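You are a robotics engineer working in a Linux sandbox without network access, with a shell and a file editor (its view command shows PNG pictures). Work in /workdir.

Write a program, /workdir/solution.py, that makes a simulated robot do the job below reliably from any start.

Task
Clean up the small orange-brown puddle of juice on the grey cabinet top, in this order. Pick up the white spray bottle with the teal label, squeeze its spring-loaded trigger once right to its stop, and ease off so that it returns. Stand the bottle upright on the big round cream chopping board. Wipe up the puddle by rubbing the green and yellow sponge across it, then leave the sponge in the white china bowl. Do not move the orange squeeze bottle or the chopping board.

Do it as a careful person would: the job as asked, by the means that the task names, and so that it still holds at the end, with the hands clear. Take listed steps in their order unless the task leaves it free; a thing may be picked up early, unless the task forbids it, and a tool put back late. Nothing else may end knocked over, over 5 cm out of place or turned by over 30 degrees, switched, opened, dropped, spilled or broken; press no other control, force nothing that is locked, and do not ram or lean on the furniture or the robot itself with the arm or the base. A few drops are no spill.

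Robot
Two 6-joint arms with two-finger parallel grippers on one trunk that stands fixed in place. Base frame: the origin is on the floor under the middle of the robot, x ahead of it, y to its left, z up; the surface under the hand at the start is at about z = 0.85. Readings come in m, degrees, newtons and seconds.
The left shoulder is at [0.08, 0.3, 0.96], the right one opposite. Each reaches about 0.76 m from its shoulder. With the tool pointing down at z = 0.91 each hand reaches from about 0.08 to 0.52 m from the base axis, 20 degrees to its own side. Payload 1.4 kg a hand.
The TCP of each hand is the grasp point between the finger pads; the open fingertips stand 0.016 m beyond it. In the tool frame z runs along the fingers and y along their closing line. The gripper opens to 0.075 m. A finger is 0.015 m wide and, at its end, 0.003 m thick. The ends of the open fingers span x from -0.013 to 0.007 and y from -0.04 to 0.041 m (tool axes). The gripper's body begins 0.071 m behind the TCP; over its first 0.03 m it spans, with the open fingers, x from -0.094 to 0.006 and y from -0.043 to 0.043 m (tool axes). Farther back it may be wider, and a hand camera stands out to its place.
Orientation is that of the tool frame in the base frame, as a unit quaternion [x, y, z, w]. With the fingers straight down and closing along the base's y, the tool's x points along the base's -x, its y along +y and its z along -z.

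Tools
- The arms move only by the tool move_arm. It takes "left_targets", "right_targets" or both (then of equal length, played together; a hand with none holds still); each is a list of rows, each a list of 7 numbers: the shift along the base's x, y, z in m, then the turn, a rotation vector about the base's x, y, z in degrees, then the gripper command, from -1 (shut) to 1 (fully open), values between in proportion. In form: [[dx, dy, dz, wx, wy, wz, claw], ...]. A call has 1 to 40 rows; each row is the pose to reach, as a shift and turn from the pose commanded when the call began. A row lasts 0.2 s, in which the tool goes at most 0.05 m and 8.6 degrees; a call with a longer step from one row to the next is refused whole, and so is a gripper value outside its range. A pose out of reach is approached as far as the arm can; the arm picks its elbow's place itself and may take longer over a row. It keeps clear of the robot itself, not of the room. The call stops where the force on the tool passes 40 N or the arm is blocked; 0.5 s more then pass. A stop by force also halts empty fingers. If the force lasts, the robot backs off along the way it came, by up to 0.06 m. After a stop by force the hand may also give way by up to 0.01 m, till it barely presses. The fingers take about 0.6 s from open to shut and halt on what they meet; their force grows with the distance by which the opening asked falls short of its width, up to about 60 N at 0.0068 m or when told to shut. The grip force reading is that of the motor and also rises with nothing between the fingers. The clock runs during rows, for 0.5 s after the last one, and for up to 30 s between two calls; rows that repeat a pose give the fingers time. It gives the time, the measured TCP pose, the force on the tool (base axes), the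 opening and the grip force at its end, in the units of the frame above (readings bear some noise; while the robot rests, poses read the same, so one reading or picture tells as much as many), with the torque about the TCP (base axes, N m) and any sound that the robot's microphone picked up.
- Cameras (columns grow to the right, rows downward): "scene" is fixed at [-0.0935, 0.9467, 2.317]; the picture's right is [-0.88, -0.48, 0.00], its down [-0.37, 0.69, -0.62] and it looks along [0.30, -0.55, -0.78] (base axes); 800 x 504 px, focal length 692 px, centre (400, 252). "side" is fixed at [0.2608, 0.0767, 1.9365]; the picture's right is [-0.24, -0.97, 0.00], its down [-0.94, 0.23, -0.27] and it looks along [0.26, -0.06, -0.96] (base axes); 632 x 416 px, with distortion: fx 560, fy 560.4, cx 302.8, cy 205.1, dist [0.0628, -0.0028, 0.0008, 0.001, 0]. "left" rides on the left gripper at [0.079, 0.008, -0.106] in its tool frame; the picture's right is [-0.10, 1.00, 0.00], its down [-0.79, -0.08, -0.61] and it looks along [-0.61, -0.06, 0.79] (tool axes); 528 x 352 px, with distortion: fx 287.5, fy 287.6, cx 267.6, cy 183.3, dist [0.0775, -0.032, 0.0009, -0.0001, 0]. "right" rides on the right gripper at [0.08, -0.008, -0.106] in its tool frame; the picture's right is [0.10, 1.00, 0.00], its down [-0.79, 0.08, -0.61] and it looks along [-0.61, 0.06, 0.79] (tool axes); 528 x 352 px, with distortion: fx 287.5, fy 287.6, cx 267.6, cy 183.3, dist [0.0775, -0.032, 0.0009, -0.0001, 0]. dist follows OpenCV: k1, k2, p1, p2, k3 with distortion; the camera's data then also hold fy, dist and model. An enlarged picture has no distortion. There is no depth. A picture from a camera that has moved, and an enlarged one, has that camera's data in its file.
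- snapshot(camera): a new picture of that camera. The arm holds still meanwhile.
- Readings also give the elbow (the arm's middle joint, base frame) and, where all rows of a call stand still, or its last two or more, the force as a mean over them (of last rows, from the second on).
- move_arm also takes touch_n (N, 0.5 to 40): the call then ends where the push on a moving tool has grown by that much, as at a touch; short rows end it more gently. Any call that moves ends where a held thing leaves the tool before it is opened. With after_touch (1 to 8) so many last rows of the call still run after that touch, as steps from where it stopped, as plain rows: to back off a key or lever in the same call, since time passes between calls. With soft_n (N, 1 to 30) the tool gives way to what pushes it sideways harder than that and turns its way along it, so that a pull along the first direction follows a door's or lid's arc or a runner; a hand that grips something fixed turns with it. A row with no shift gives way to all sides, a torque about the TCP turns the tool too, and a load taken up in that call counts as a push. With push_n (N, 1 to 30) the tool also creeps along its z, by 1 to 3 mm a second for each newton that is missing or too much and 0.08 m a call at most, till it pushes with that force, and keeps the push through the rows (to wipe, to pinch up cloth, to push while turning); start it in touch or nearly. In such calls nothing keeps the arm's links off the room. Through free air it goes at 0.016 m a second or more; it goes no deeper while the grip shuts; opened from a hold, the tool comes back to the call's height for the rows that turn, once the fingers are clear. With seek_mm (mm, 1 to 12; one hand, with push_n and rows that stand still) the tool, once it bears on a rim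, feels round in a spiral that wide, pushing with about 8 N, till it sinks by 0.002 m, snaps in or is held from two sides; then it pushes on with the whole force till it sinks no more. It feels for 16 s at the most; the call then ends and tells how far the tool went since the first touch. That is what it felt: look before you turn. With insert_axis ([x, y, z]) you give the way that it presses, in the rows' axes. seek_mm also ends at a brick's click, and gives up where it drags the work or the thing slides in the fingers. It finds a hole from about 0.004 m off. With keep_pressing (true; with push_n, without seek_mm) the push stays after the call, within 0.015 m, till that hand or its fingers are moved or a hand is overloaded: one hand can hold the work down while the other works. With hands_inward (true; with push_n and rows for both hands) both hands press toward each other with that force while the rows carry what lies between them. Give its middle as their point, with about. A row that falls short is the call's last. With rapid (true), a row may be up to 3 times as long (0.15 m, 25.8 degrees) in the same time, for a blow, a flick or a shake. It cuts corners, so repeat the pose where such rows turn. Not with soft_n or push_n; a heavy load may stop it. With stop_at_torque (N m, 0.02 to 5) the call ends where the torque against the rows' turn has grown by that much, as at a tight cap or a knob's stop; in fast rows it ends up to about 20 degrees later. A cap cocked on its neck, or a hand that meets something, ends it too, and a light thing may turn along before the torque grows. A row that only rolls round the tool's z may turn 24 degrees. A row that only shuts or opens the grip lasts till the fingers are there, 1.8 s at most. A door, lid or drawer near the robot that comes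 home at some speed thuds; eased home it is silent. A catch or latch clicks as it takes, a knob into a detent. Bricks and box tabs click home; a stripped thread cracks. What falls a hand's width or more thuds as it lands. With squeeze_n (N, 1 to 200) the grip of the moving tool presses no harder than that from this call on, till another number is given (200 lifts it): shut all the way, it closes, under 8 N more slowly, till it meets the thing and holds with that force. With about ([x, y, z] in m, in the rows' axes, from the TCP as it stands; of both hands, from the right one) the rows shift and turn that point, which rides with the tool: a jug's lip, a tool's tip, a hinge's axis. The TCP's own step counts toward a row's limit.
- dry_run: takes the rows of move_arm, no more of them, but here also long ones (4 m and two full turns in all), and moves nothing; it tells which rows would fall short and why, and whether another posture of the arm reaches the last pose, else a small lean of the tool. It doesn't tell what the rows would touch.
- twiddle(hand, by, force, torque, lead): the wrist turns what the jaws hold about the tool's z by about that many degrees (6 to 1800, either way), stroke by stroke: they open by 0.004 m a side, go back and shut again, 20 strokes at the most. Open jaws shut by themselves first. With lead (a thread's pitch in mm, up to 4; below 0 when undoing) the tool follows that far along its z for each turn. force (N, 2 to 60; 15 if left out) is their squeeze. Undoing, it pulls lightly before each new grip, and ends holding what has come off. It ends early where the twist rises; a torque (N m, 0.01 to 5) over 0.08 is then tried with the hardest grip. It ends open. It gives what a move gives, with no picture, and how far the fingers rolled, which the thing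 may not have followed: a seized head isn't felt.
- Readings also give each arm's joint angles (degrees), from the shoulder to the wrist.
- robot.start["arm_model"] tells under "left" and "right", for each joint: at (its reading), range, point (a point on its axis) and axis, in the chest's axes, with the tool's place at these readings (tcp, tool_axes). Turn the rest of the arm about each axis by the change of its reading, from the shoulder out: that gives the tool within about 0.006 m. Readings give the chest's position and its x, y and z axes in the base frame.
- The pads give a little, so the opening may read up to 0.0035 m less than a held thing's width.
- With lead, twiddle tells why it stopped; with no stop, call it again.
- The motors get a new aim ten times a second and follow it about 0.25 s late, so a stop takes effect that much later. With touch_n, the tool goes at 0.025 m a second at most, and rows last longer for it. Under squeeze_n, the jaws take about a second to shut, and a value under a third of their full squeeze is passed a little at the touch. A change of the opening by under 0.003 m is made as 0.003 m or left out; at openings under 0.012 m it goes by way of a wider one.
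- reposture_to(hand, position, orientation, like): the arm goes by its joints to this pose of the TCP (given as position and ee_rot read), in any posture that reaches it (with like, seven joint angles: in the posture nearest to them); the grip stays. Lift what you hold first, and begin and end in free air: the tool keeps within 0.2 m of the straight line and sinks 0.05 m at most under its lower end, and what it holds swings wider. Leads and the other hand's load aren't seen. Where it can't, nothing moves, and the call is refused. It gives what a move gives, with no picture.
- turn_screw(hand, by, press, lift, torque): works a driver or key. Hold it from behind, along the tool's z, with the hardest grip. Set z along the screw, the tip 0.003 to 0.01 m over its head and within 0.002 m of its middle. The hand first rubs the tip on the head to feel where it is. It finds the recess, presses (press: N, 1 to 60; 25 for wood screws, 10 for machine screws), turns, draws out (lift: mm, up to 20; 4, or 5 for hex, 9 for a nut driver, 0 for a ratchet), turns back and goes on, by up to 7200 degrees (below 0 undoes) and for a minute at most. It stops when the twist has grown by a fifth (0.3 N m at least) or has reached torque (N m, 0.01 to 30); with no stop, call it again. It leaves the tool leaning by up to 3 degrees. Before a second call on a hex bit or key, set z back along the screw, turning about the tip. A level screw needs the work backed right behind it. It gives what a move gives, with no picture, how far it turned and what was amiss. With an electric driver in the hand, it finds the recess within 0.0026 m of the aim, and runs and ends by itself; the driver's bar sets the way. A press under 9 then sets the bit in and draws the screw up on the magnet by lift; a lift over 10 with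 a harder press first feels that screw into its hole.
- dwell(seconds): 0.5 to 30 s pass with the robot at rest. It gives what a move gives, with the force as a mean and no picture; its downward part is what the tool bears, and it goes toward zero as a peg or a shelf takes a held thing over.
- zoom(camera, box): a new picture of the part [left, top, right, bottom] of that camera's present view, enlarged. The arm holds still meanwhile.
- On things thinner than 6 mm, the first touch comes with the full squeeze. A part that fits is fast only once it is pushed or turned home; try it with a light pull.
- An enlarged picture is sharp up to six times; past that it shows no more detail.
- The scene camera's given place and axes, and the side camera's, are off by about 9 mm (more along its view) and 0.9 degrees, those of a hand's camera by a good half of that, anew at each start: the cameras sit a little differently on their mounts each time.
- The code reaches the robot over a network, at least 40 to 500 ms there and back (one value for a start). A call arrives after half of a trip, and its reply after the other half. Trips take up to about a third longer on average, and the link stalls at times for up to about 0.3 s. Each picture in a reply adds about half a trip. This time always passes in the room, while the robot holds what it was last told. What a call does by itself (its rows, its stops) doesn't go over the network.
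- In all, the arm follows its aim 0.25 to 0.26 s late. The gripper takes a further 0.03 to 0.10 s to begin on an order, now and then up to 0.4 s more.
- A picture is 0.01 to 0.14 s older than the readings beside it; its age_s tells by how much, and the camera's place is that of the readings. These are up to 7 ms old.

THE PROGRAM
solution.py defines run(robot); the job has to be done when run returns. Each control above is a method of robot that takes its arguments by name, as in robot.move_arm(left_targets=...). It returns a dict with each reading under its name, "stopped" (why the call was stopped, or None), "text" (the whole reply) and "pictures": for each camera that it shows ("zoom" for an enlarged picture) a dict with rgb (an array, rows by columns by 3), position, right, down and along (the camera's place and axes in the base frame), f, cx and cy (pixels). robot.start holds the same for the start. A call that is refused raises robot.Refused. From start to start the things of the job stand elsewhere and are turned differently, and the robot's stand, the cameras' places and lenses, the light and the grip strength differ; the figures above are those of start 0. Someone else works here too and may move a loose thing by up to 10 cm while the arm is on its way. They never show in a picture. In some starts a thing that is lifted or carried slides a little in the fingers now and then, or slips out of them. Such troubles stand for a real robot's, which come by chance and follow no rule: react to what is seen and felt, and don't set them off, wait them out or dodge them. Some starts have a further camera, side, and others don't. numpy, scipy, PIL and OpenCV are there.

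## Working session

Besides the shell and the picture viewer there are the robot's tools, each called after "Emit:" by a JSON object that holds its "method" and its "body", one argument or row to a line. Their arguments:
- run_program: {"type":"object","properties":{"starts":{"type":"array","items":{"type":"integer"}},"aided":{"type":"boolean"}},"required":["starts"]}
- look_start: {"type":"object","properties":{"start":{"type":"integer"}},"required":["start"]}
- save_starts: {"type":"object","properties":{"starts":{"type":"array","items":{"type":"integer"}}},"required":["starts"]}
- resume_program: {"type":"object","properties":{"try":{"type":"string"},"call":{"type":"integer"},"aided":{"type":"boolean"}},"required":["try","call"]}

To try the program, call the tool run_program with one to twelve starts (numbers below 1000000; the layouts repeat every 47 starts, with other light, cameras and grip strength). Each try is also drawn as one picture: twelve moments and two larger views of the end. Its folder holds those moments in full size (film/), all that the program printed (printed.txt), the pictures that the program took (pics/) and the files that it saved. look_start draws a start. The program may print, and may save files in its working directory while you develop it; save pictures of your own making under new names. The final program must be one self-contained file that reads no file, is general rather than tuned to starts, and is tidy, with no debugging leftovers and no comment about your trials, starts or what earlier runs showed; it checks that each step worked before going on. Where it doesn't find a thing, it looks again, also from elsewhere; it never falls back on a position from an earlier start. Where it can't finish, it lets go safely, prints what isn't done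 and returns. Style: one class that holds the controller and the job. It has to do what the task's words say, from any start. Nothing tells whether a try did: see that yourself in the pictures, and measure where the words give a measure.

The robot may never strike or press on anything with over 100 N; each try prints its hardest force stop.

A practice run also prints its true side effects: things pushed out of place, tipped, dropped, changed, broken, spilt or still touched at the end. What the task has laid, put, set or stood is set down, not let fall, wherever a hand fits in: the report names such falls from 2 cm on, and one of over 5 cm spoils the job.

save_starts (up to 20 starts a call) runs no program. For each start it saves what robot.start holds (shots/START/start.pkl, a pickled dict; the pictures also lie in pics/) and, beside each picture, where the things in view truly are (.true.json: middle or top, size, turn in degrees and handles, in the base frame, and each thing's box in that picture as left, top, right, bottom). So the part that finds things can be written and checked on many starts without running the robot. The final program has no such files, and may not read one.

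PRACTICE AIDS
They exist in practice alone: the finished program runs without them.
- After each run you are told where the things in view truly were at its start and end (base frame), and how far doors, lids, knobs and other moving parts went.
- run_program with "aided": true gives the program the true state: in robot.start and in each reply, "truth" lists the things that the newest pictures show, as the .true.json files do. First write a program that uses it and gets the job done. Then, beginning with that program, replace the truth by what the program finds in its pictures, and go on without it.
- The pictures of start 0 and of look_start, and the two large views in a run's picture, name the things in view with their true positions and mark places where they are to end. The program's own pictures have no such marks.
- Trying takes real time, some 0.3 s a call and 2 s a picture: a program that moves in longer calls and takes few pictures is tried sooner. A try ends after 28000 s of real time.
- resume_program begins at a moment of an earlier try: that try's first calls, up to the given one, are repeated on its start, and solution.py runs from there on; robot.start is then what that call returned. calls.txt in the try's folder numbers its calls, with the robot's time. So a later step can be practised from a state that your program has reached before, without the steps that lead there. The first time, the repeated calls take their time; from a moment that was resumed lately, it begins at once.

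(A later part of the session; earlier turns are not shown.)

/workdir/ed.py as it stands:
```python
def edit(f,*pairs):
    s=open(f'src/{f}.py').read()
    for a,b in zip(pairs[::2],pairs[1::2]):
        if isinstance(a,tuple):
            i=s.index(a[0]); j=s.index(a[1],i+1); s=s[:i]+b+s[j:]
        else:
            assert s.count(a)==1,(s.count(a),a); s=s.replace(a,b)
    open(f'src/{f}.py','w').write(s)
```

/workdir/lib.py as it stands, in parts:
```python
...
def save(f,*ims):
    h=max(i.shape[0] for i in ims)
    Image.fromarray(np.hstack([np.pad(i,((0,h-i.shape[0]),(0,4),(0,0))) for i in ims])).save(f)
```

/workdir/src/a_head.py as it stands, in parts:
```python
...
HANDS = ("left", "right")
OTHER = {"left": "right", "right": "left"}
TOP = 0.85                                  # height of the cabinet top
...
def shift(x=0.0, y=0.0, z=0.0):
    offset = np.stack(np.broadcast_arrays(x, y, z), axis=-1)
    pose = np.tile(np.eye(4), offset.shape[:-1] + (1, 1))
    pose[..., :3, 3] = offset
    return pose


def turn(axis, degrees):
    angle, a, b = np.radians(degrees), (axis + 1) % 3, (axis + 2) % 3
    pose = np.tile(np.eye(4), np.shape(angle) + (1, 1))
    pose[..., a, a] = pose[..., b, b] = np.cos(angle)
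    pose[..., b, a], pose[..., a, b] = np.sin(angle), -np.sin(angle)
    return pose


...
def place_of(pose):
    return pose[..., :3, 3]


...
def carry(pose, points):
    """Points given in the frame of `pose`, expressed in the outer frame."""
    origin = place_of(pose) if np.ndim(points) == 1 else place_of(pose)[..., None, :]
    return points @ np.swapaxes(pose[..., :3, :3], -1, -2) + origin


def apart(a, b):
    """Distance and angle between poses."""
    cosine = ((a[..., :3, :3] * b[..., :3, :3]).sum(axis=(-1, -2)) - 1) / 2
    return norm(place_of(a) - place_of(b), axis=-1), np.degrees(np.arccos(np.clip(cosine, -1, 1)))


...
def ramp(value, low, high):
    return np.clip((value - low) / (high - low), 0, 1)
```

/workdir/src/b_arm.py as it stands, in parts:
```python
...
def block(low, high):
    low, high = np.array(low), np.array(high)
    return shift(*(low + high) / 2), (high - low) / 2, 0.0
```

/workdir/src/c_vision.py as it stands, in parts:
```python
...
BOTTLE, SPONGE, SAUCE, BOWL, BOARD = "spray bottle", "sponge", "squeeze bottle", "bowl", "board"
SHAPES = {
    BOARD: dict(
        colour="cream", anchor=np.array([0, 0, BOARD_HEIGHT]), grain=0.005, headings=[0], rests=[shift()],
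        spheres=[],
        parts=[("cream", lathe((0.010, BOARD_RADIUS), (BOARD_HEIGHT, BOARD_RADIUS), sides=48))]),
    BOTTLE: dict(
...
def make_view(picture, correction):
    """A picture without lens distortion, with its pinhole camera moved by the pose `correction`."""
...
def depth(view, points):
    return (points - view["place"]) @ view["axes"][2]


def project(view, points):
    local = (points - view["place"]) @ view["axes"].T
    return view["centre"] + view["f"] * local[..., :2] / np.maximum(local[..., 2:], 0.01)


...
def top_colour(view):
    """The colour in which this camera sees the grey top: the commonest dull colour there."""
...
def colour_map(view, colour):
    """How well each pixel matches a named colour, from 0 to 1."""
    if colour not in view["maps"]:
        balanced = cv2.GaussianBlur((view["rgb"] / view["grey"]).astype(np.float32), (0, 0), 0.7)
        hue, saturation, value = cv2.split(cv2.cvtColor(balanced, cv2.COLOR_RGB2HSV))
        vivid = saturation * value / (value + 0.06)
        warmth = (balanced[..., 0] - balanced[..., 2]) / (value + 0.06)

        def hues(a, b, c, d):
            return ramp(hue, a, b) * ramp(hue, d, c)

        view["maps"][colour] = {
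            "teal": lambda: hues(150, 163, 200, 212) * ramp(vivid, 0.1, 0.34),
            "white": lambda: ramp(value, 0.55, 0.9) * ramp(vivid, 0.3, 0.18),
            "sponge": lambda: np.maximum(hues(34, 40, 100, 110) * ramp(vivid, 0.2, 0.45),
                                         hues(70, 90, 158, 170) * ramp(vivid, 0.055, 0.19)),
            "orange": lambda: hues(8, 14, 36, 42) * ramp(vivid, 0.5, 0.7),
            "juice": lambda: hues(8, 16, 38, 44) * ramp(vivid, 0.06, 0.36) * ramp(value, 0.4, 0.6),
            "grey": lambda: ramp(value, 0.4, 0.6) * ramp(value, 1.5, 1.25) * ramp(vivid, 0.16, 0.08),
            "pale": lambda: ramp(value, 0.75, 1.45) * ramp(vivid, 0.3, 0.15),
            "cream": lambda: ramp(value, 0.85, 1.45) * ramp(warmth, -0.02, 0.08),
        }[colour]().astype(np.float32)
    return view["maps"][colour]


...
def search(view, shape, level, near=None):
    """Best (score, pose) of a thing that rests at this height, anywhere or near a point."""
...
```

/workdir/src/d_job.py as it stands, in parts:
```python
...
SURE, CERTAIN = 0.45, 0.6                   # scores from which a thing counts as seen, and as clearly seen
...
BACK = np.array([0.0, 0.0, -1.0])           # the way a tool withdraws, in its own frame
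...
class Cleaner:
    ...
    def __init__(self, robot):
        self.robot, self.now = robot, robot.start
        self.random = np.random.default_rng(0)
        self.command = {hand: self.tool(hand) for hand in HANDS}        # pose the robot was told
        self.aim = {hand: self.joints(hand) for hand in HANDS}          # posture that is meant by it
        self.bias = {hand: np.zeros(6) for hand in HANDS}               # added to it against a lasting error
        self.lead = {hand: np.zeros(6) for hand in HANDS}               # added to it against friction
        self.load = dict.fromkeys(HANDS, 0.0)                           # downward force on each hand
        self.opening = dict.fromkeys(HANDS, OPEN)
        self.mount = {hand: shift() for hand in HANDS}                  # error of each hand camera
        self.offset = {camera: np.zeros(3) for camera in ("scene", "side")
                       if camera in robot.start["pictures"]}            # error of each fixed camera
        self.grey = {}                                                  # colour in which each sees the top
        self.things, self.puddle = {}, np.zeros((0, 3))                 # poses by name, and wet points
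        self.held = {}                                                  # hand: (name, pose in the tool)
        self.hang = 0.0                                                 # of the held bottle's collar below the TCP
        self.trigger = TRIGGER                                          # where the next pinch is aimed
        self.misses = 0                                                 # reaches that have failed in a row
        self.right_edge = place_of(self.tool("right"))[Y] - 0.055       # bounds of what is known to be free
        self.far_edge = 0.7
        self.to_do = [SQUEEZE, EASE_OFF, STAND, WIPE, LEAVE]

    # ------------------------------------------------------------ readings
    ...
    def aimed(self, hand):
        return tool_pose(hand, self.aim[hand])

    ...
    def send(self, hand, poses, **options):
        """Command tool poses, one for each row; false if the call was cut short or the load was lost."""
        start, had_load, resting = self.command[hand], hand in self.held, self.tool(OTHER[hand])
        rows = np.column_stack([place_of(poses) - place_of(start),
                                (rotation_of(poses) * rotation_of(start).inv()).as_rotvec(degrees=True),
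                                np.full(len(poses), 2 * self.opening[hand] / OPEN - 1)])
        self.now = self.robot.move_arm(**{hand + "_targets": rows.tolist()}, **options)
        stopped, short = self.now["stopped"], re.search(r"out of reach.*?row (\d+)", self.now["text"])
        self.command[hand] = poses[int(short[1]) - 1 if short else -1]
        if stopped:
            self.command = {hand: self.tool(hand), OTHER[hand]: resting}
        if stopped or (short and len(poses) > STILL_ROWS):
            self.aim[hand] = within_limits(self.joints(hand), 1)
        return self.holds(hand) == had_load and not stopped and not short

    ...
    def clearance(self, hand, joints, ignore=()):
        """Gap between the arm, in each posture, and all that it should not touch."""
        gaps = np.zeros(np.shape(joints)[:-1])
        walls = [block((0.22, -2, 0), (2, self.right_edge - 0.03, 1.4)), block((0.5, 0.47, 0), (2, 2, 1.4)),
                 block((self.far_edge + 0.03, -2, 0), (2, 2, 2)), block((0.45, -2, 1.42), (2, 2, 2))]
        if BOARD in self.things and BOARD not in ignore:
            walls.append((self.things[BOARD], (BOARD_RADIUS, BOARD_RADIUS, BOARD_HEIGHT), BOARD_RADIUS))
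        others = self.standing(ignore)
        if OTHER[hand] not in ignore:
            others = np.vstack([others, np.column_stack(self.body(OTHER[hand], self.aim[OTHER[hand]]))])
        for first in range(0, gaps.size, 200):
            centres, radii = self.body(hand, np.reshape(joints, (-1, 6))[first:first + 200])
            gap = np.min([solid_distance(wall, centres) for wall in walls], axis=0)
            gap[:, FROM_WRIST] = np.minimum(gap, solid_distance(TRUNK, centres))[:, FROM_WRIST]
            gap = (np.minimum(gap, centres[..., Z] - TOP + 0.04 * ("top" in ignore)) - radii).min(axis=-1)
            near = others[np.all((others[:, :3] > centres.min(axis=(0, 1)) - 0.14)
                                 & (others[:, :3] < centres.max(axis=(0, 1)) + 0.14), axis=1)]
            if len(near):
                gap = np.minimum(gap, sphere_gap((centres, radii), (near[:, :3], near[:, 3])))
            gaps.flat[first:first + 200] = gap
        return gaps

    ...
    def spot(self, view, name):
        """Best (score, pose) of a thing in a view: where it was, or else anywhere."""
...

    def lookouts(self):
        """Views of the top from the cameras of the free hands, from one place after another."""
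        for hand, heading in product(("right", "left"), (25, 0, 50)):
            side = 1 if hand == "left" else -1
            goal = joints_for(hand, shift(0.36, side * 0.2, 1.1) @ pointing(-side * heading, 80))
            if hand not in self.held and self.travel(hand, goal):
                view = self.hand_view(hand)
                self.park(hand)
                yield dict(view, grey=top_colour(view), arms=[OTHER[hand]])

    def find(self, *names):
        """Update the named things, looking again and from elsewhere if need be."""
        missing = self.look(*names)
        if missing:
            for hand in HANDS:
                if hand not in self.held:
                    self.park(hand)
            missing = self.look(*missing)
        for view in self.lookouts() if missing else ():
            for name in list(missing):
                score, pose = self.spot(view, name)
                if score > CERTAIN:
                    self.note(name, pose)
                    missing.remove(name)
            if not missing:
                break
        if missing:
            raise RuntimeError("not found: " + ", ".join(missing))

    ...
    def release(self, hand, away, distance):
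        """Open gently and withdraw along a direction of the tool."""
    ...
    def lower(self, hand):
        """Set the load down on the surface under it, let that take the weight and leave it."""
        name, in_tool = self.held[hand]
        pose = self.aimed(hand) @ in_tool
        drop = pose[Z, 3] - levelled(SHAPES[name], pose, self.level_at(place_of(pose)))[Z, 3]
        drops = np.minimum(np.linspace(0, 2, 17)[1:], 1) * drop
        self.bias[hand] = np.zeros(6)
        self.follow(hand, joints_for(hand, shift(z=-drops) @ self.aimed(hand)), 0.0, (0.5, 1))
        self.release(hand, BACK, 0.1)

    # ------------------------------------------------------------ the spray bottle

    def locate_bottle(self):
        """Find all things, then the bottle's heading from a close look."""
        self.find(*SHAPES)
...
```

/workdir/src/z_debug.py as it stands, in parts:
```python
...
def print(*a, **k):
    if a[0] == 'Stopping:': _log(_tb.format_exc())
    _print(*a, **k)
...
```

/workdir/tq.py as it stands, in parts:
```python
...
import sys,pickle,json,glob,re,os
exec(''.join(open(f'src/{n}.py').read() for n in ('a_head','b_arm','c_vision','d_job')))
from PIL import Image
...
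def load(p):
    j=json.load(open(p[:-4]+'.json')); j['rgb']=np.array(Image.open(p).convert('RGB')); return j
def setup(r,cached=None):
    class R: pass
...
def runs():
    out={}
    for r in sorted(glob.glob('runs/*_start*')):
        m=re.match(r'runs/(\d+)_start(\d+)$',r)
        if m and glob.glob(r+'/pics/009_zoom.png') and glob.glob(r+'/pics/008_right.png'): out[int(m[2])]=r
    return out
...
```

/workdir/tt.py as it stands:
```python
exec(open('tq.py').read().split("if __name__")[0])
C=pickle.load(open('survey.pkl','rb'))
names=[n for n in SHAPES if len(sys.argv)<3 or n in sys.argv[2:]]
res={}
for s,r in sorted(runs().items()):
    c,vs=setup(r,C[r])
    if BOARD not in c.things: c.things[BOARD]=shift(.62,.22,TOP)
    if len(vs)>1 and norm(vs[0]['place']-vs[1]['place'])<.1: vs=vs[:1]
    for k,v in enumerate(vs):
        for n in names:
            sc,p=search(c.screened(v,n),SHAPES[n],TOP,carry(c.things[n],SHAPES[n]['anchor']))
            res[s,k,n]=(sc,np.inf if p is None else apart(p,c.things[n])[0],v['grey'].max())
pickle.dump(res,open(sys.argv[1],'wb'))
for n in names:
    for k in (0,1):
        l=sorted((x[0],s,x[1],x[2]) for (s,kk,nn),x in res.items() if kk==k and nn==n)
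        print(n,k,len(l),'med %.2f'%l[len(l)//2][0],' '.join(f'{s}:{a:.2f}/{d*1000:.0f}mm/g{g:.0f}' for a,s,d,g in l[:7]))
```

```bash
cd /workdir && python - <<'EOF'
exec(open('ed.py').read())
edit('c_vision','''        warmth = (balanced[..., 0] - balanced[..., 2]) / (value + 0.06)
''','''        warmth = (balanced[..., 0] - balanced[..., 2]) / (value + 0.06)
        burnt_out = ramp(balanced[..., 0] * view["grey"][0], 230, 250)
''','''            "cream": lambda: ramp(value, 0.85, 1.45) * ramp(warmth, -0.02, 0.08),
''','''            "cream": lambda: np.maximum(ramp(value, 0.85, 1.45) * ramp(warmth, -0.02, 0.08), burnt_out),
''')
EOF
OMP_NUM_THREADS=1 timeout 570 python tt.py v/sc1.pkl board; python - <<'EOF'
exec(open('tq.py').read().split("if __name__")[0])
a=pickle.load(open('v/sc0.pkl','rb')); b=pickle.load(open('v/sc1.pkl','rb'))
d=sorted((round(b[k][0]-a[k][0],2),k[:2]) for k in b); print(d[:6],d[-6:]); print(sorted((round((b[k][1]-a[k][1])*1000,1),k[:2]) for k in b)[-5:])
C=pickle.load(open('survey.pkl','rb')); R=runs(); ims=[]
for s,k in ((113,0),(75,0),(71,0),(107,1)):
    c,vs=setup(R[s],C[R[s]]); v=vs[k]; u=project(v,place_of(c.things[BOWL])).astype(int); print(s,list(c.offset))
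    h=int(v['f']*.2/depth(v,place_of(c.things[BOWL])))
    col=[cv2.resize(cv2.getRectSubPix(i,(2*h,2*h),tuple(map(float,u))),(280,280)) for i in (v['rgb'],np.dstack([(colour_map(v,'pale')*255).astype(np.uint8)]*3))]
    ims.append(np.vstack(col))
Image.fromarray(np.hstack(ims)).save('v/b.png')
EOF
```

```text
board 0 104 med 0.93 21:0.73/0mm/g142 17:0.73/5mm/g175 30:0.80/4mm/g141 33:0.83/9mm/g158 65:0.85/2mm/g165 75:0.85/4mm/g164 122:0.86/5mm/g155
board 1 91 med 0.95 30:0.65/3mm/g113 91:0.68/5mm/g167 44:0.70/3mm/g152 9:0.71/2mm/g167 101:0.72/1mm/g154 138:0.77/0mm/g138 125:0.80/2mm/g159
[(-0.01, (65, 0)), (-0.01, (69, 1)), (-0.01, (91, 1)), (-0.01, (141, 0)), (-0.0, (5, 0)), (0.0, (6, 0))] [(0.16, (95, 1)), (0.22, (99, 0)), (0.31, (50, 0)), (0.37, (102, 0)), (0.39, (39, 0)), (0.71, (62, 0))]
[(np.float64(0.8), (102, 0)), (np.float64(0.9), (128, 1)), (np.float64(1.0), (95, 1)), (np.float64(1.1), (50, 0)), (np.float64(1.1), (109, 0))]
113 ['scene', 'side']
75 ['scene', 'side']
71 ['scene', 'side']
107 ['scene', 'side']
```

View /workdir/v/b.png

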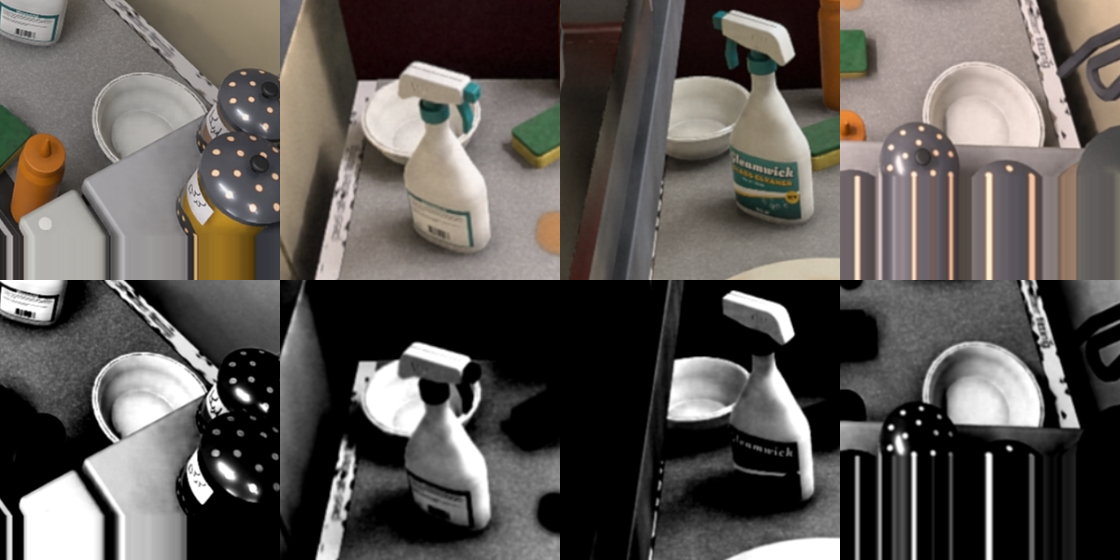

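```bash
cd /workdir && cat build.py && timeout 400 python -u sim.py q 0:47 2>&1 | tail -8; python build.py && python -c "import ast;ast.parse(open('solution.py').read());print('ok')"
```

```text
import sys
s=''.join(open(f'src/{n}.py').read() for n in ('a_head','b_arm','c_vision','d_job'))
if 'final' not in sys.argv:
    s+='\nNOSIDE=%s\n'%('noside' in sys.argv)+open('src/z_debug.py').read()
    for a in sys.argv[1:]:
        if a.endswith('.py'): s+=open(a).read()
open('solution.py','w').write(s); compile(s,'solution.py','exec'); print(len(s.split('\n')),'lines')
1697 lines
ok
```

Emit:
{"method": "run_program", "body": {
  "starts": [133]
}}

```text
start 133: the program ran to its end; ended at 164 s after 84 calls; force stops 0; side effects: none; picture: runs/048_start133/film.png
truly, at the start (base frame, m): spray bottle middle [0.647, -0.053, 0.985], turned -4.0 degrees; spray bottle trigger middle [0.61, -0.05, 1.075], turned to -0.0 degrees (shut 0.0, open 20.0); chopping board middle [0.623, 0.22, 0.858], turned 79.0 degrees; sponge middle [0.56, -0.202, 0.866]; china bowl middle [0.741, -0.24, 0.878], turned 101.0 degrees; chilli squeeze bottle middle [0.506, -0.313, 0.955], turned -3.0 degrees; cabinet drawer middle [0.549, 0.233, 0.688], slid to 0.0 (shut 0.0, open 0.26); sink scraper middle [0.628, 0.496, 0.859], turned -88.0 degrees; freezer door middle [0.337, -0.665, 1.005], turned to 0.0 degrees (shut 0.0, open 110.0)
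truly, at the end (base frame, m): spray bottle middle [0.572, 0.171, 1.001], turned 40.0 degrees; spray bottle trigger middle [0.544, 0.148, 1.092], turned to -0.0 degrees (shut 0.0, open 20.0); chopping board middle [0.623, 0.22, 0.858], turned 79.0 degrees; sponge middle [0.745, -0.24, 0.877]; china bowl middle [0.741, -0.24, 0.878], turned 101.0 degrees; chilli squeeze bottle middle [0.506, -0.313, 0.955], turned -3.0 degrees; spice jar middle [0.463, -0.478, 1.28], turned -118.0 degrees; spice jar middle [0.515, -0.446, 1.278], turned -115.0 degrees; spice jar lid middle [0.463, -0.478, 1.327], turned -118.0 degrees; spice jar lid middle [0.515, -0.446, 1.323], turned -115.0 degrees; spice jar middle [0.442, -0.54, 1.278], turned -132.0 degrees; spice jar lid middle [0.442, -0.54, 1.323], turned -132.0 degrees; spice jar middle [0.522, -0.522, 1.28], turned -120.0 degrees; spice jar middle [0.57, -0.483, 1.284], turned -110.0 degrees; freezer door middle [0.337, -0.665, 1.005], turned to 0.0 degrees (shut 0.0, open 110.0)
truly, parts that move: spray bottle trigger turns from 0 (shut) to 20 (open) degrees: -0 at the start, -0 to 20 on the way, -0 at the end; cabinet drawer slides from 0 (shut) to 260 (open) mm: 0 at the start, 0 to 0 on the way, 0 at the end; freezer door turns from 0 (shut) to 110 (open) degrees: 0 at the start, 0 to 0 on the way, 0 at the end; tall cabinet door turns from 0 (shut) to 88 (open) degrees: 0 at the start, 0 to 0 on the way, 0 at the end
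The job is done.
```

```bash
cd /workdir && python build.py noside && grep -n "NOSIDE" solution.py
```

```text
1697 lines
1588:NOSIDE=True
1669:        if NOSIDE: s.start = dict(r.start, pictures={k: v for k, v in r.start['pictures'].items() if k != 'side'})
```

Emit:
{"method": "run_program", "body": {
  "starts": [113,62]
}}

```text
start 113: the program ran to its end; ended at 294 s after 126 calls; force stops 0; side effects: china bowl was pushed out of place; picture: runs/049_start113/film.png
truly, at the start (base frame, m): spray bottle middle [0.697, -0.077, 0.985], turned 129.0 degrees; spray bottle trigger middle [0.72, -0.105, 1.075], turned to -0.0 degrees (shut 0.0, open 20.0); chopping board middle [0.635, 0.185, 0.858], turned -90.0 degrees; sponge middle [0.529, -0.207, 0.867]; china bowl middle [0.713, -0.32, 0.878], turned 90.0 degrees; chilli squeeze bottle middle [0.52, -0.304, 0.956], turned -86.0 degrees; cabinet drawer middle [0.599, 0.233, 0.688], slid to 0.0 (shut 0.0, open 0.26); sink scraper middle [0.678, 0.496, 0.859], turned -88.0 degrees; freezer door middle [0.387, -0.665, 1.005], turned to 0.0 degrees (shut 0.0, open 110.0)
truly, at the end (base frame, m): spray bottle middle [0.601, 0.18, 1.001], turned -139.0 degrees; spray bottle trigger middle [0.629, 0.205, 1.092], turned to -0.0 degrees (shut 0.0, open 20.0); chopping board middle [0.635, 0.185, 0.858], turned -90.0 degrees; sponge middle [0.633, -0.279, 0.878]; china bowl middle [0.639, -0.279, 0.878], turned 108.0 degrees; chilli squeeze bottle middle [0.52, -0.304, 0.956], turned -87.0 degrees; spice jar middle [0.513, -0.478, 1.28], turned -118.0 degrees; spice jar middle [0.565, -0.446, 1.278], turned -115.0 degrees; spice jar lid middle [0.513, -0.478, 1.327], turned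 -118.0 degrees; spice jar middle [0.492, -0.54, 1.278], turned -132.0 degrees; spice jar lid middle [0.565, -0.446, 1.323], turned -115.0 degrees; freezer door middle [0.387, -0.665, 1.005], turned to 0.0 degrees (shut 0.0, open 110.0)
truly, parts that move: spray bottle trigger turns from 0 (shut) to 20 (open) degrees: -0 at the start, -0 to 20 on the way, -0 at the end; cabinet drawer slides from 0 (shut) to 260 (open) mm: 0 at the start, 0 to 0 on the way, 0 at the end; freezer door turns from 0 (shut) to 110 (open) degrees: 0 at the start, 0 to 0 on the way, 0 at the end; tall cabinet door turns from 0 (shut) to 88 (open) degrees: 0 at the start, 0 to 0 on the way, 0 at the end
Stopping: the sponge could not be handled
Not done: leave the sponge in the bowl.

start 62: the program ran to its end; ended at 154 s after 89 calls; force stops 0; side effects: none; picture: runs/049_start62/film.png
truly, at the start (base frame, m): spray bottle middle [0.648, -0.087, 0.985], turned 32.0 degrees; spray bottle trigger middle [0.617, -0.107, 1.075], turned to -0.0 degrees (shut 0.0, open 20.0); chopping board middle [0.643, 0.213, 0.858], turned -4.0 degrees; sponge middle [0.561, -0.192, 0.866]; china bowl middle [0.712, -0.302, 0.878], turned 178.0 degrees; chilli squeeze bottle middle [0.504, -0.28, 0.955], turned 122.0 degrees; cabinet drawer middle [0.549, 0.233, 0.688], slid to 0.0 (shut 0.0, open 0.26); sink scraper middle [0.628, 0.496, 0.859], turned -88.0 degrees; freezer door middle [0.337, -0.665, 1.005], turned to 0.0 degrees (shut 0.0, open 110.0)
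truly, at the end (base frame, m): spray bottle middle [0.592, 0.163, 1.001], turned 44.0 degrees; spray bottle trigger middle [0.565, 0.137, 1.092], turned to -0.0 degrees (shut 0.0, open 20.0); chopping board middle [0.643, 0.213, 0.858], turned -4.0 degrees; sponge middle [0.715, -0.3, 0.877]; china bowl middle [0.712, -0.302, 0.878], turned 178.0 degrees; chilli squeeze bottle middle [0.504, -0.28, 0.955], turned 122.0 degrees; spice jar middle [0.463, -0.478, 1.28], turned -118.0 degrees; spice jar middle [0.515, -0.446, 1.278], turned -115.0 degrees; spice jar lid middle [0.463, -0.478, 1.327], turned -118.0 degrees; spice jar lid middle [0.515, -0.446, 1.323], turned -115.0 degrees; spice jar middle [0.442, -0.54, 1.278], turned -132.0 degrees; cabinet drawer middle [0.549, 0.233, 0.688], slid to 0.0 (shut 0.0, open 0.26); spice jar middle [0.522, -0.522, 1.28], turned -120.0 degrees; spice jar middle [0.57, -0.483, 1.284], turned -110.0 degrees; freezer door middle [0.337, -0.665, 1.005], turned to 0.0 degrees (shut 0.0, open 110.0)
truly, parts that move: spray bottle trigger turns from 0 (shut) to 20 (open) degrees: -0 at the start, -0 to 20 on the way, -0 at the end; cabinet drawer slides from 0 (shut) to 260 (open) mm: 0 at the start, 0 to 0 on the way, 0 at the end; freezer door turns from 0 (shut) to 110 (open) degrees: 0 at the start, 0 to 0 on the way, 0 at the end; tall cabinet door turns from 0 (shut) to 88 (open) degrees: 0 at the start, 0 to 0 on the way, 0 at the end
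The job is done.
```

```bash
cd /workdir && cat lg.sh; wc -l runs/049_start113/log.txt; grep -n -v "send\|follow\|line\|settle\|stay\|grip\|resync" runs/049_start113/log.txt | cut -c1-170 | tail -70
```

```text
#!/bin/bash
# lg.sh run from to [all]
awk -v a=$2 -v b=$3 '$1>=a && $1<=b' $(ls -d runs/$1* | head -1)/log.txt | grep -v "travel\|close_in\|< release\|< realign\|< step_clear" | sed 's/ dq \[[^]]*\]//; s/  */ /g; s/spray bottle/B/g; s/squeeze bottle/O/g; s/\b0\.\([0-9]\)/.\1/g; s/ w .075 .[0-9]//' | cut -c1-200
327 runs/049_start113/log.txt
256:100   route gaps 0.029 0.027 0.027 0.3s
257:101   . 234.2 r 2 <0.6864 -0.3049 0.9727 t 27 36 3> e [ 1 17 -3] dq [ 1.5  0.1  0.6 -0.6 -0.1  0. ] F9 lag49 w 0.0342 8.7 ['the right forearm leant on something, up t
258:101  < travel = True 
259:102  . 235.7 r 2 <0.6863 -0.3048 0.9731 t 27 36 3> e [ 1 17 -3] dq [ 1.5  0.1  0.6 -0.5 -0.1  0. ] F9 lag48 w 0.0342 8.5 ['the right forearm leant on something, up to
260:103  . 237.5 r 2 <0.6842 -0.3048 0.9722 t 27 37 4> e [-2 17 -4] dq [ 1.5  0.1  0.2  0.5 -0.  -0. ] F9 lag48 w 0.0342 8.6 ['the right forearm leant on something, up to
261:104  . 239.1 r 2 <0.6863 -0.3052 0.9737 t 27 36 3> e [ 1 17 -2] dq [ 1.5  0.2  0.  -0.   0.  -0.1] F14 lag48 w 0.0342 8.5 ['the right forearm leant on something, up t
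262:105  < spot bowl = (0.3026,<0.5251 0.2296 0.8500 o 2 0 0>)  
263:106  . 243.8 r 10 <0.6937 -0.3013 0.9365 t 27 33 1> e [ 8 21 25] dq [ 2.1 -1.3 -1.6 -0.3  0.4  0.2] F2 lag72 w 0.0342 8.9 ['the right forearm leant on something, up t
264:106 < put_in_bowl = None 
265:106 > put_in_bowl right
266:107  < spot squeeze bottle = (0.08791,<0.3998 -0.1139 0.8500 o -3 0 0>)  
267:108  < spot bowl = (0.3021,<0.5250 0.2297 0.8500 o 0 0 0>)  
268:108  > travel right [ -8  53  42  37 -28 -19.]
269:108   route gaps 0.002 0.002 0.027 0.2s
270:109   . 249.1 r 16 <0.6956 -0.2952 0.9708 t 32 29 -4> e [10 27 -5] dq [  2.2  -5.5  16.3 -18.4  -2.6  -4.5] F7 lag59 w 0.0342 9.1 ['the right forearm leant on somethi
271:109  < travel = False 
272:109 < put_in_bowl = None 
273:109 > put_in_bowl right
274:110  < spot squeeze bottle = (0.07611,<0.3999 -0.1137 0.8500 o -3 0 0>)  
275:111  < spot bowl = (0.3034,<0.5459 0.2281 0.8500 o -2 0 0>)  
276:111  > travel right [ -8  53  42  37 -28 -19.]
277:111   route gaps 0.025 0.025 0.027 0.4s
278:112   . 258.7 r 27 <0.6880 -0.2993 1.0132 t 28 33 1> e [ 2 23 37] dq [ 2.1 -1.7 -3.3  1.4  0.2 -0.2] F6 lag77 w 0.0342 8.7 ['the right forearm leant on something, up 
279:112  < travel = False 
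280:112 < put_in_bowl = None 
281:112 > put_in_bowl right
282:113  < spot squeeze bottle = (0.2346,<0.5061 -0.2891 0.8500 o 3 0 0>)  
283:114  < spot bowl = (0.2983,<0.5467 0.2278 0.8500 o 2 0 0>)  
284:114  > travel right [ -8  53  42  37 -28 -19.]
285:114   route gaps 0.032 0.027 0.027 0.3s
286:115   . 263.8 r 4 <0.6889 -0.3000 1.0007 t 27 34 2> e [ 3 22 25] dq [ 2.1 -0.8 -2.7  1.   0.4  0. ] F5 lag70 w 0.0342 8.7 ['the right forearm leant on something, up t
287:115  < travel = False 
288:115 < put_in_bowl = None 
289:115 > put_in_bowl right
290:116  < spot squeeze bottle = (0.3165,<0.5061 -0.2741 0.8500 o -0 0 0>)  
291:117  < spot bowl = (0.3006,<0.5250 0.2298 0.8500 o -2 0 0>)  
292:117  > travel right [ -8  53  42  37 -28 -19.]
293:117   route gaps 0.032 0.027 0.027 0.3s
294:118   . 268.7 r 3 <0.6884 -0.2992 0.9923 t 27 35 2> e [ 3 23 16] dq [ 2.1 -0.3 -2.2  0.9  0.   0.1] F3 lag65 w 0.0342 8.7 ['the right forearm leant on something, up t
295:118  < travel = False 
296:118 < put_in_bowl = None 
297:118 > put_in_bowl right
298:119  < spot squeeze bottle = (0.2437,<0.5096 -0.2747 0.8500 o -2 0 0>)  
299:120  < spot bowl = (0.303,<0.5251 0.2295 0.8500 o -4 0 0>)  
300:120  > travel right [ -8  53  42  37 -28 -19.]
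301:120   route gaps 0.032 0.027 0.027 0.3s
302:121   . 273.9 r 3 <0.6884 -0.2986 0.9885 t 28 35 2> e [ 3 23 12] dq [ 2.1  0.1 -2.3  1.  -0.1 -0. ] F8 lag64 w 0.0342 9.3 ['the right forearm leant on something, up t
303:121  < travel = False 
304:121 < put_in_bowl = None 
305:121 Traceback (most recent call last):
307:    self.do_sponge()
308:    ~~~~~~~~~~~~~~^^
310:    raise RuntimeError("the sponge could not be handled")
311:RuntimeError: the sponge could not be handled
312:
313:121 > let_go
314:122  . 278.2 r 16 <0.6968 -0.3005 0.9016 t 28 32 1> e [ 8 -2 17] dq [-0.1 -0.8 -0.6 -1.6  0.  -0.2] F5 lag28 w 0.0342 8.7 ['the right forearm leant on something, up t
315:122  > release right [ 0  0 -1.] 0.1
316:123   . 280.0 r 2 <0.7000 -0.2998 0.9063 t 28 31 -0> e [12 -1 22] dq [ 0.1 -1.  -0.7 -2.6  0.3 -0. ] F2 lag33 w 0.0489 4.2 ["right hand out of reach, approached as fa
317:124   . 282.0 r 2 <0.6997 -0.2999 0.9060 t 28 32 -0> e [11 -1 21] dq [ 0.1 -0.9 -0.8 -2.3  0.4 -0.1] F2 lag33 w 0.075 0.0 ['stops so far: 10']
318:125   . 285.4 r 9 <0.6214 -0.2823 0.9021 t 34 34 2> e [  5  57 -40] dq [  5.8   2.7   5.9 -10.   -0.1   0. ] F4 lag71 w 0.075 0.1 ['the right forearm leant on somethi
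319:125  < release = None 
320:125  > travel left [ -5 -50 135  33   0   0.]
321:125  < travel = True 
322:125  > travel right [ 18 -50 135  33   0   0.]
323:125   route gaps -0.006 -0.006 0.034 0.3s
324:126   . 293.9 r 35 <0.2924 -0.2301 1.0611 t 18 28 0> e [-4 -7  2] dq [-2.6 -1.1 -0.3  1.4 -2.2 -1. ] F6 lag8 w 0.075 0.0 ['the right forearm leant on something, up to
325:126  < travel = True 
326:126 < let_go = None 
327:126 END ['leave the sponge in the bowl'] mount {left:<-0.0020 0.0028 -0.0013 o 0 0 0>,right:<0.0005 -0.0000 -0.0011 o 0 0 0>} offset {scene:[-0.018  0.018  0   ]} cpu
```

View /workdir/runs/049_start113/film.png

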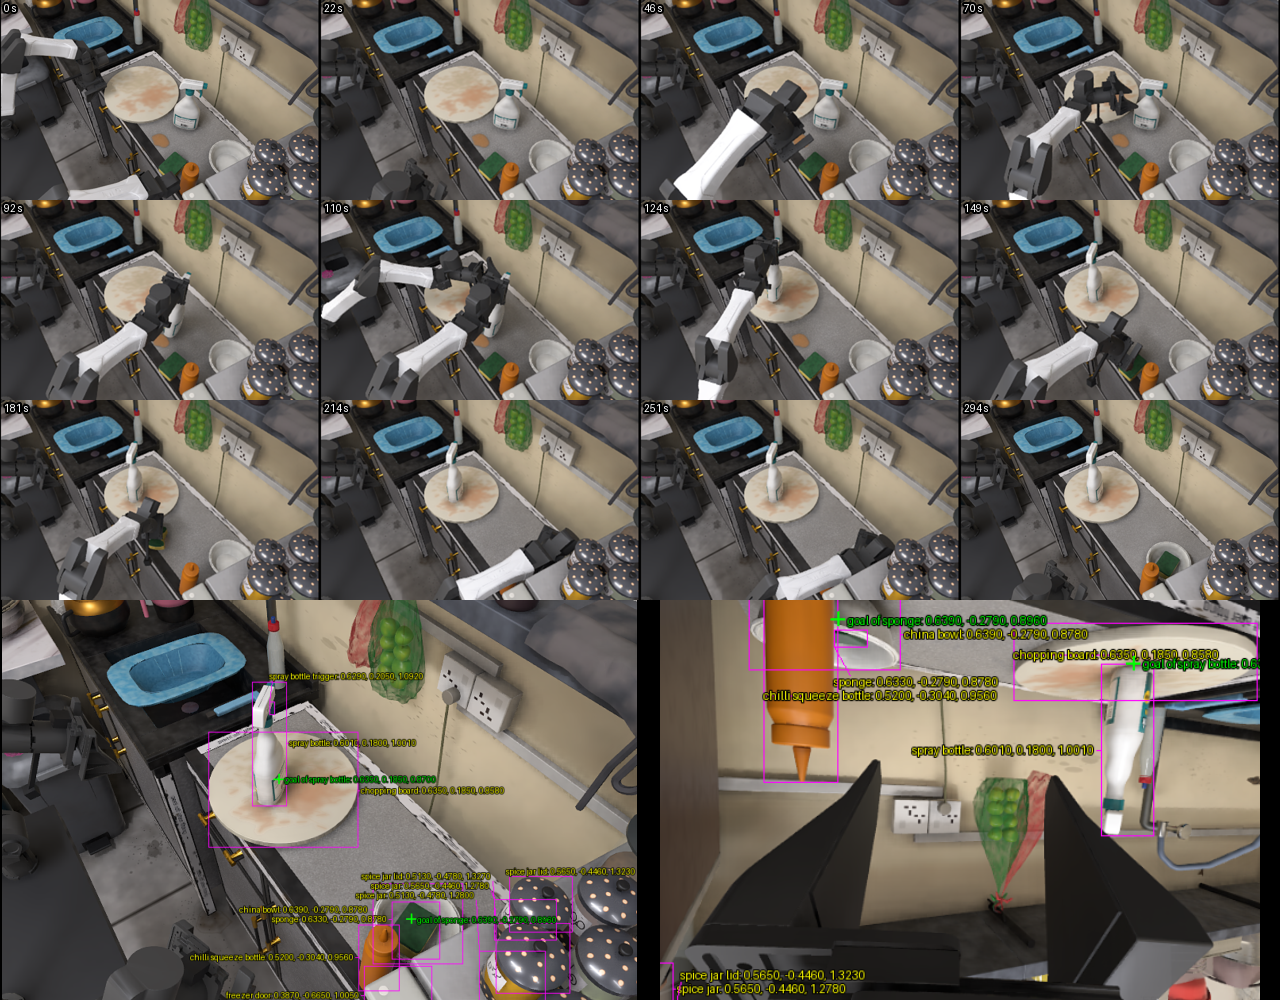

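```bash
cd /workdir && grep -n "spot bowl\|realign\|spot squeeze" runs/049_start113/log.txt | cut -c1-130 | head -34; ./lg.sh 049_start113 90 101 | cut -c1-190; grep -h -o "the [a-z ]* leant[^']*" runs/049_start113/log.txt | sort | uniq -c; echo; grep -l "leant" runs/*/log.txt
```

```text
4:  0  < spot squeeze bottle = (0.6764,<0.5269 -0.3147 0.8500 o -18 0 0>)  
6:  0  < spot bowl = (0.2728,<0.5451 0.1853 0.8500 o 4 0 0>)  
29:  7  < spot squeeze bottle = (0.7269,<0.5262 -0.3145 0.8500 o -5 0 0>)  
31:  7  < spot bowl = (0.4477,<0.7169 -0.3318 0.8500 o 3 0 0>)  
35:  8 < spot squeeze bottle = (0.7212,<0.5261 -0.3145 0.8500 o -5 0 0>)  
37:  8 < spot bowl = (0.445,<0.7169 -0.3318 0.8500 o 3 0 0>)  
42:  9 < spot bowl = (0.4503,<0.7169 -0.3318 0.8500 o 3 0 0>)  
47: 11  < spot squeeze bottle = (0.7239,<0.5263 -0.3144 0.8500 o -4 0 0>)  
49: 11  < spot bowl = (0.4454,<0.7169 -0.3318 0.8500 o 3 0 0>)  
54: 12  < spot bowl = (0.4473,<0.7169 -0.3318 0.8500 o 3 0 0>)  
63: 15  < spot bowl = (0.3161,<0.5847 0.2417 0.8500 o 1 0 0>)  
72: 18  < spot bowl = (0.3168,<0.5809 0.0007 0.8500 o -4 0 0>)  
81: 21  < spot bowl = (0.3576,<0.7490 -0.3169 0.8500 o -2 0 0>)  
90: 24  < spot bowl = (0.6583,<0.7052 -0.3653 0.8500 o -3 0 0>)  
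113: 34  > realign [-0.018  0.018  0.008]
114: 34  < realign = None 
174: 64  < spot squeeze bottle = (0.726,<0.5083 -0.2963 0.8500 o -4 0 0>)  
175: 64  < spot bowl = (0.469,<0.6993 -0.3139 0.8500 o -3 0 0>)  
218: 84  < spot squeeze bottle = (0.7213,<0.5087 -0.2970 0.8500 o -4 0 0>)  
219: 85  < spot bowl = (0.4676,<0.6992 -0.3137 0.8500 o -4 0 0>)  
229: 90  < spot squeeze bottle = (0.2389,<0.5096 -0.2747 0.8500 o -2 0 0>)  
230: 91  < spot bowl = (0.2978,<0.5467 0.2278 0.8500 o 2 0 0>)  
237: 93  < spot squeeze bottle = (0.1587,<0.5152 -0.2756 0.8500 o -0 0 0>)  
238: 94  < spot bowl = (0.3103,<0.5254 0.2299 0.8500 o -8 0 0>)  
245: 96  < spot squeeze bottle = (0.1581,<0.5122 -0.2751 0.8500 o 1 0 0>)  
246: 97  < spot bowl = (0.2989,<0.5468 0.2278 0.8500 o 2 0 0>)  
253: 99  < spot squeeze bottle = (0.1561,<0.5126 -0.2753 0.8500 o 1 0 0>)  
254:100  < spot bowl = (0.3022,<0.5252 0.2297 0.8500 o 1 0 0>)  
262:105  < spot bowl = (0.3026,<0.5251 0.2296 0.8500 o 2 0 0>)  
266:107  < spot squeeze bottle = (0.08791,<0.3998 -0.1139 0.8500 o -3 0 0>)  
267:108  < spot bowl = (0.3021,<0.5250 0.2297 0.8500 o 0 0 0>)  
274:110  < spot squeeze bottle = (0.07611,<0.3999 -0.1137 0.8500 o -3 0 0>)  
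275:111  < spot bowl = (0.3034,<0.5459 0.2281 0.8500 o -2 0 0>)  
282:113  < spot squeeze bottle = (0.2346,<0.5061 -0.2891 0.8500 o 3 0 0>)  
 90 < spot O = (.2389,<.5096 -.2747 .8500 o -2 0 0>) 
 91 < spot bowl = (.2978,<.5467 .2278 .8500 o 2 0 0>) 
 91 route gaps .029 .027 .027 .3s
 92 . 220.3 r 3 <.6884 -.3004 .9847 t 27 35 2> e [ 3 22 9] F5 lag63 w .0342 8.0 ['the right forearm leant on something, up to 18 N', 'stops so far: 2', 'stopped in row 3 (right hand): the ar
 92 < put_in_bowl = None 
 92 > put_in_bowl right
 93 < spot O = (.1587,<.5152 -.2756 .8500 o -0 0 0>) 
 94 < spot bowl = (.3103,<.5254 .2299 .8500 o -8 0 0>) 
 94 route gaps .033 .027 .027 .3s
 95 . 224.9 r 3 <.6872 -.2991 .9788 t 27 36 3> e [ 1 23 3] F5 lag61 w .0342 8.9 ['the right forearm leant on something, up to 16 N', 'stops so far: 3', 'stopped in row 3 (right hand): the ar
 95 < put_in_bowl = None 
 95 > put_in_bowl right
 96 < spot O = (.1581,<.5122 -.2751 .8500 o 1 0 0>) 
 97 < spot bowl = (.2989,<.5468 .2278 .8500 o 2 0 0>) 
 97 route gaps .031 .027 .027 .3s
 98 . 229.9 r 3 <.6859 -.2989 .9756 t 27 36 3> e [ 0 23 -1] F3 lag59 w .0342 9.5 ['the right forearm leant on something, up to 17 N', 'stops so far: 4', 'stopped in row 3 (right hand): the a
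 98 < put_in_bowl = None 
 98 > put_in_bowl right
 99 < spot O = (.1561,<.5126 -.2753 .8500 o 1 0 0>) 
100 < spot bowl = (.3022,<.5252 .2297 .8500 o 1 0 0>) 
100 route gaps .029 .027 .027 .3s
101 . 234.2 r 2 <.6864 -.3049 .9727 t 27 36 3> e [ 1 17 -3] F9 lag49 w .0342 8.7 ['the right forearm leant on something, up to 16 N', 'stops so far: 4']
      1 the right forearm leant on something, up to 12 N
      1 the right forearm leant on something, up to 15 N
      2 the right forearm leant on something, up to 16 N
      4 the right forearm leant on something, up to 17 N
      3 the right forearm leant on something, up to 18 N
      1 the right forearm leant on something, up to 19 N
      2 the right forearm leant on something, up to 21 N
      2 the right forearm leant on something, up to 23 N
      1 the right forearm leant on something, up to 29 N
      1 the right forearm leant on something, up to 5 N
      1 the right forearm leant on something, up to 8 N
      1 the right forearm leant on something, up to 9 N

runs/022_start61/log.txt
runs/049_start113/log.txt
```

```bash
cd /workdir && grep -h -o "stopped in row [0-9]* ([a-z ]*): [^']*" runs/0[34]*/log.txt | sed 's/row [0-9]*//; s/[0-9.]\+/N/g' | cut -c1-150 | sort | uniq -c; grep -l "blocked" runs/*/log.txt | tr '\n' ' '; python - <<'EOF'
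exec(open('tq.py').read().split("if __name__")[0])
import scipy; print(scipy.__version__)
r='runs/049_start113'
c,vs=setup(r,({},{'scene':np.zeros(3)}))
T={BOARD:shift(.635,.185,TOP),BOTTLE:shift(.697,-.077,.985)@turn(Z,309)@shift(-.003,0,-.135),SAUCE:shift(.52,-.304,TOP),SPONGE:shift(.529,-.207,.866),BOWL:shift(.713,-.32,TOP)}
c.things=dict(T)
for p in sorted(glob.glob(r+'/pics/*.png')):
    n,h=os.path.basename(p)[:-4].split('_')
    if h not in HANDS or not 12<int(n)<25: continue
    v=make_view(load(p),shift()); v['grey']=top_colour(v); line=f'{n} {h}'
    for name in SHAPES:
        sc,pose=c.spot(v,name)
        if sc>.45:
            a,b=[carry(x,SHAPES[name]['anchor']) for x in (pose,T[name])]
            line+=f' | {name[:5]} {sc:.2f} {((a-b)[:2]*1000).round()} px{(project(v,a)-project(v,b)).round()}'
    print(line)
EOF
```

```text
     10 stopped in  (right hand): the arm was blocked (forearm on something outside); the commanded pose is now the measured one
      6 stopped in  (right hand): the arm was blocked; the commanded pose is now the measured one
      1 stopped in  (right hand): the held thing left the tool; the commanded pose is now the measured one
runs/011_start2/log.txt runs/013_start11/log.txt runs/020_start66/log.txt runs/028_start44/log.txt runs/035_start44/log.txt runs/035_start91/log.txt runs/042_start44/log.txt runs/049_start113/log.txt 1.16.1
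019 right | board 0.72 [23.  6.] px[-7.  6.] | spray 0.56 [47. 18.] px[-2.  8.] | squee 0.83 [20. -3.] px[-5. 16.] | spong 0.94 [21.  1.] px[-5. 14.]
023 right | board 0.81 [30. 15.] px[-4. 11.] | spray 0.62 [41. 10.] px[-1.  7.] | squee 0.85 [21. -6.] px[-0. 14.] | spong 0.94 [21. -2.] px[-2. 14.]
```

```bash
cd /workdir && python - <<'EOF'
exec(open('ed.py').read())
edit('d_job',
'''        self.far_edge = 0.7
''','''        self.far_edge = 0.7
        self.leeway = 0.03                                              # walls are taken to be this far beyond
''',
'''        self.command[hand] = poses[int(short[1]) - 1 if short else -1]
''','''        self.command[hand] = poses[int(short[1]) - 1 if short else -1]
        if re.search("leant on|something outside", self.now["text"]):
            self.leeway = 0.0
''',
'''        walls = [block((0.22, -2, 0), (2, self.right_edge - 0.03, 1.4)), block((0.5, 0.47, 0), (2, 2, 1.4)),
                 block((self.far_edge + 0.03, -2, 0), (2, 2, 2)), block((0.45, -2, 1.42), (2, 2, 2))]
''','''        walls = [block((0.22, -2, 0), (2, self.right_edge - self.leeway, 1.4)), block((0.5, 0.47, 0), (2, 2, 1.4)),
                 block((self.far_edge + self.leeway, -2, 0), (2, 2, 2)), block((0.45, -2, 1.42), (2, 2, 2))]
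''',
'''    def lookouts(self):
        """Views of the top from the cameras of the free hands, from one place after another."""
''','''    def trued(self, view, landmarks):
        """The view, turned about its camera so that it shows the named things where they are known to be."""
        rays = [(0.1 * axis, 0.1 * axis) for axis in view["axes"]]
        for name in landmarks:
            score, seen = self.spot(view, name)
            if score > CERTAIN and apart(self.things[name], seen)[0] < 0.09:
                rays.append(carry(np.array([self.things[name], seen]), SHAPES[name]["anchor"]) - view["place"])
        return dict(view, axes=Rotation.align_vectors(*np.swapaxes(rays, 0, 1))[0].apply(view["axes"]))

    def lookouts(self, *sought):
        """Views of the top from the cameras of the free hands, from one place after another."""
        landmarks = [name for name in self.things if name not in sought]
''',
'''                yield dict(view, grey=top_colour(view), arms=[OTHER[hand]])
''','''                yield self.trued(dict(view, grey=top_colour(view), arms=[OTHER[hand]]), landmarks)
''',
'''self.lookouts() if missing else ():''','''self.lookouts(*missing) if missing else ():''',
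'''(0.5, 1))
        self.release(hand, BACK, 0.1)
''','''(0.5, 1))
        self.leave(hand, name)

    def leave(self, hand, name):
        """Let go of the bottle backwards, and of the sponge upwards."""
        self.release(hand, *((BACK, 0.1) if name == BOTTLE else (self.aimed(hand)[Z, :3], 0.065)))
''')
EOF
grep -n "self.release(" src/d_job.py; sed -n 1,108p src/z_debug.py | grep -n "release" ; grep -n "release" sim*.py | head
```

```text
528:        self.release(hand, *((BACK, 0.1) if name == BOTTLE else (self.aimed(hand)[Z, :3], 0.065)))
578:            self.release(hand, BACK, 0.1)
750:                    self.release(hand, BACK, 0.1)
797:            self.release(hand, away, 0.07)
906:            self.release(hand, self.aimed(hand)[Z, :3], 0.065)
933:                    self.release(hand, self.aimed(hand)[Z, :3], 0.04)
42:for _n in 'prepare pick_bottle squeeze_trigger stand_on_board pick_sponge wipe move_aside put_in_bowl let_go realign travel close_in release step_clear stand_up'.split():
sim.py:54:    def release(s,hand,*a):
sim.py:55:        n=s.held.get(hand,[None])[0]; super().release(hand,*a)
```

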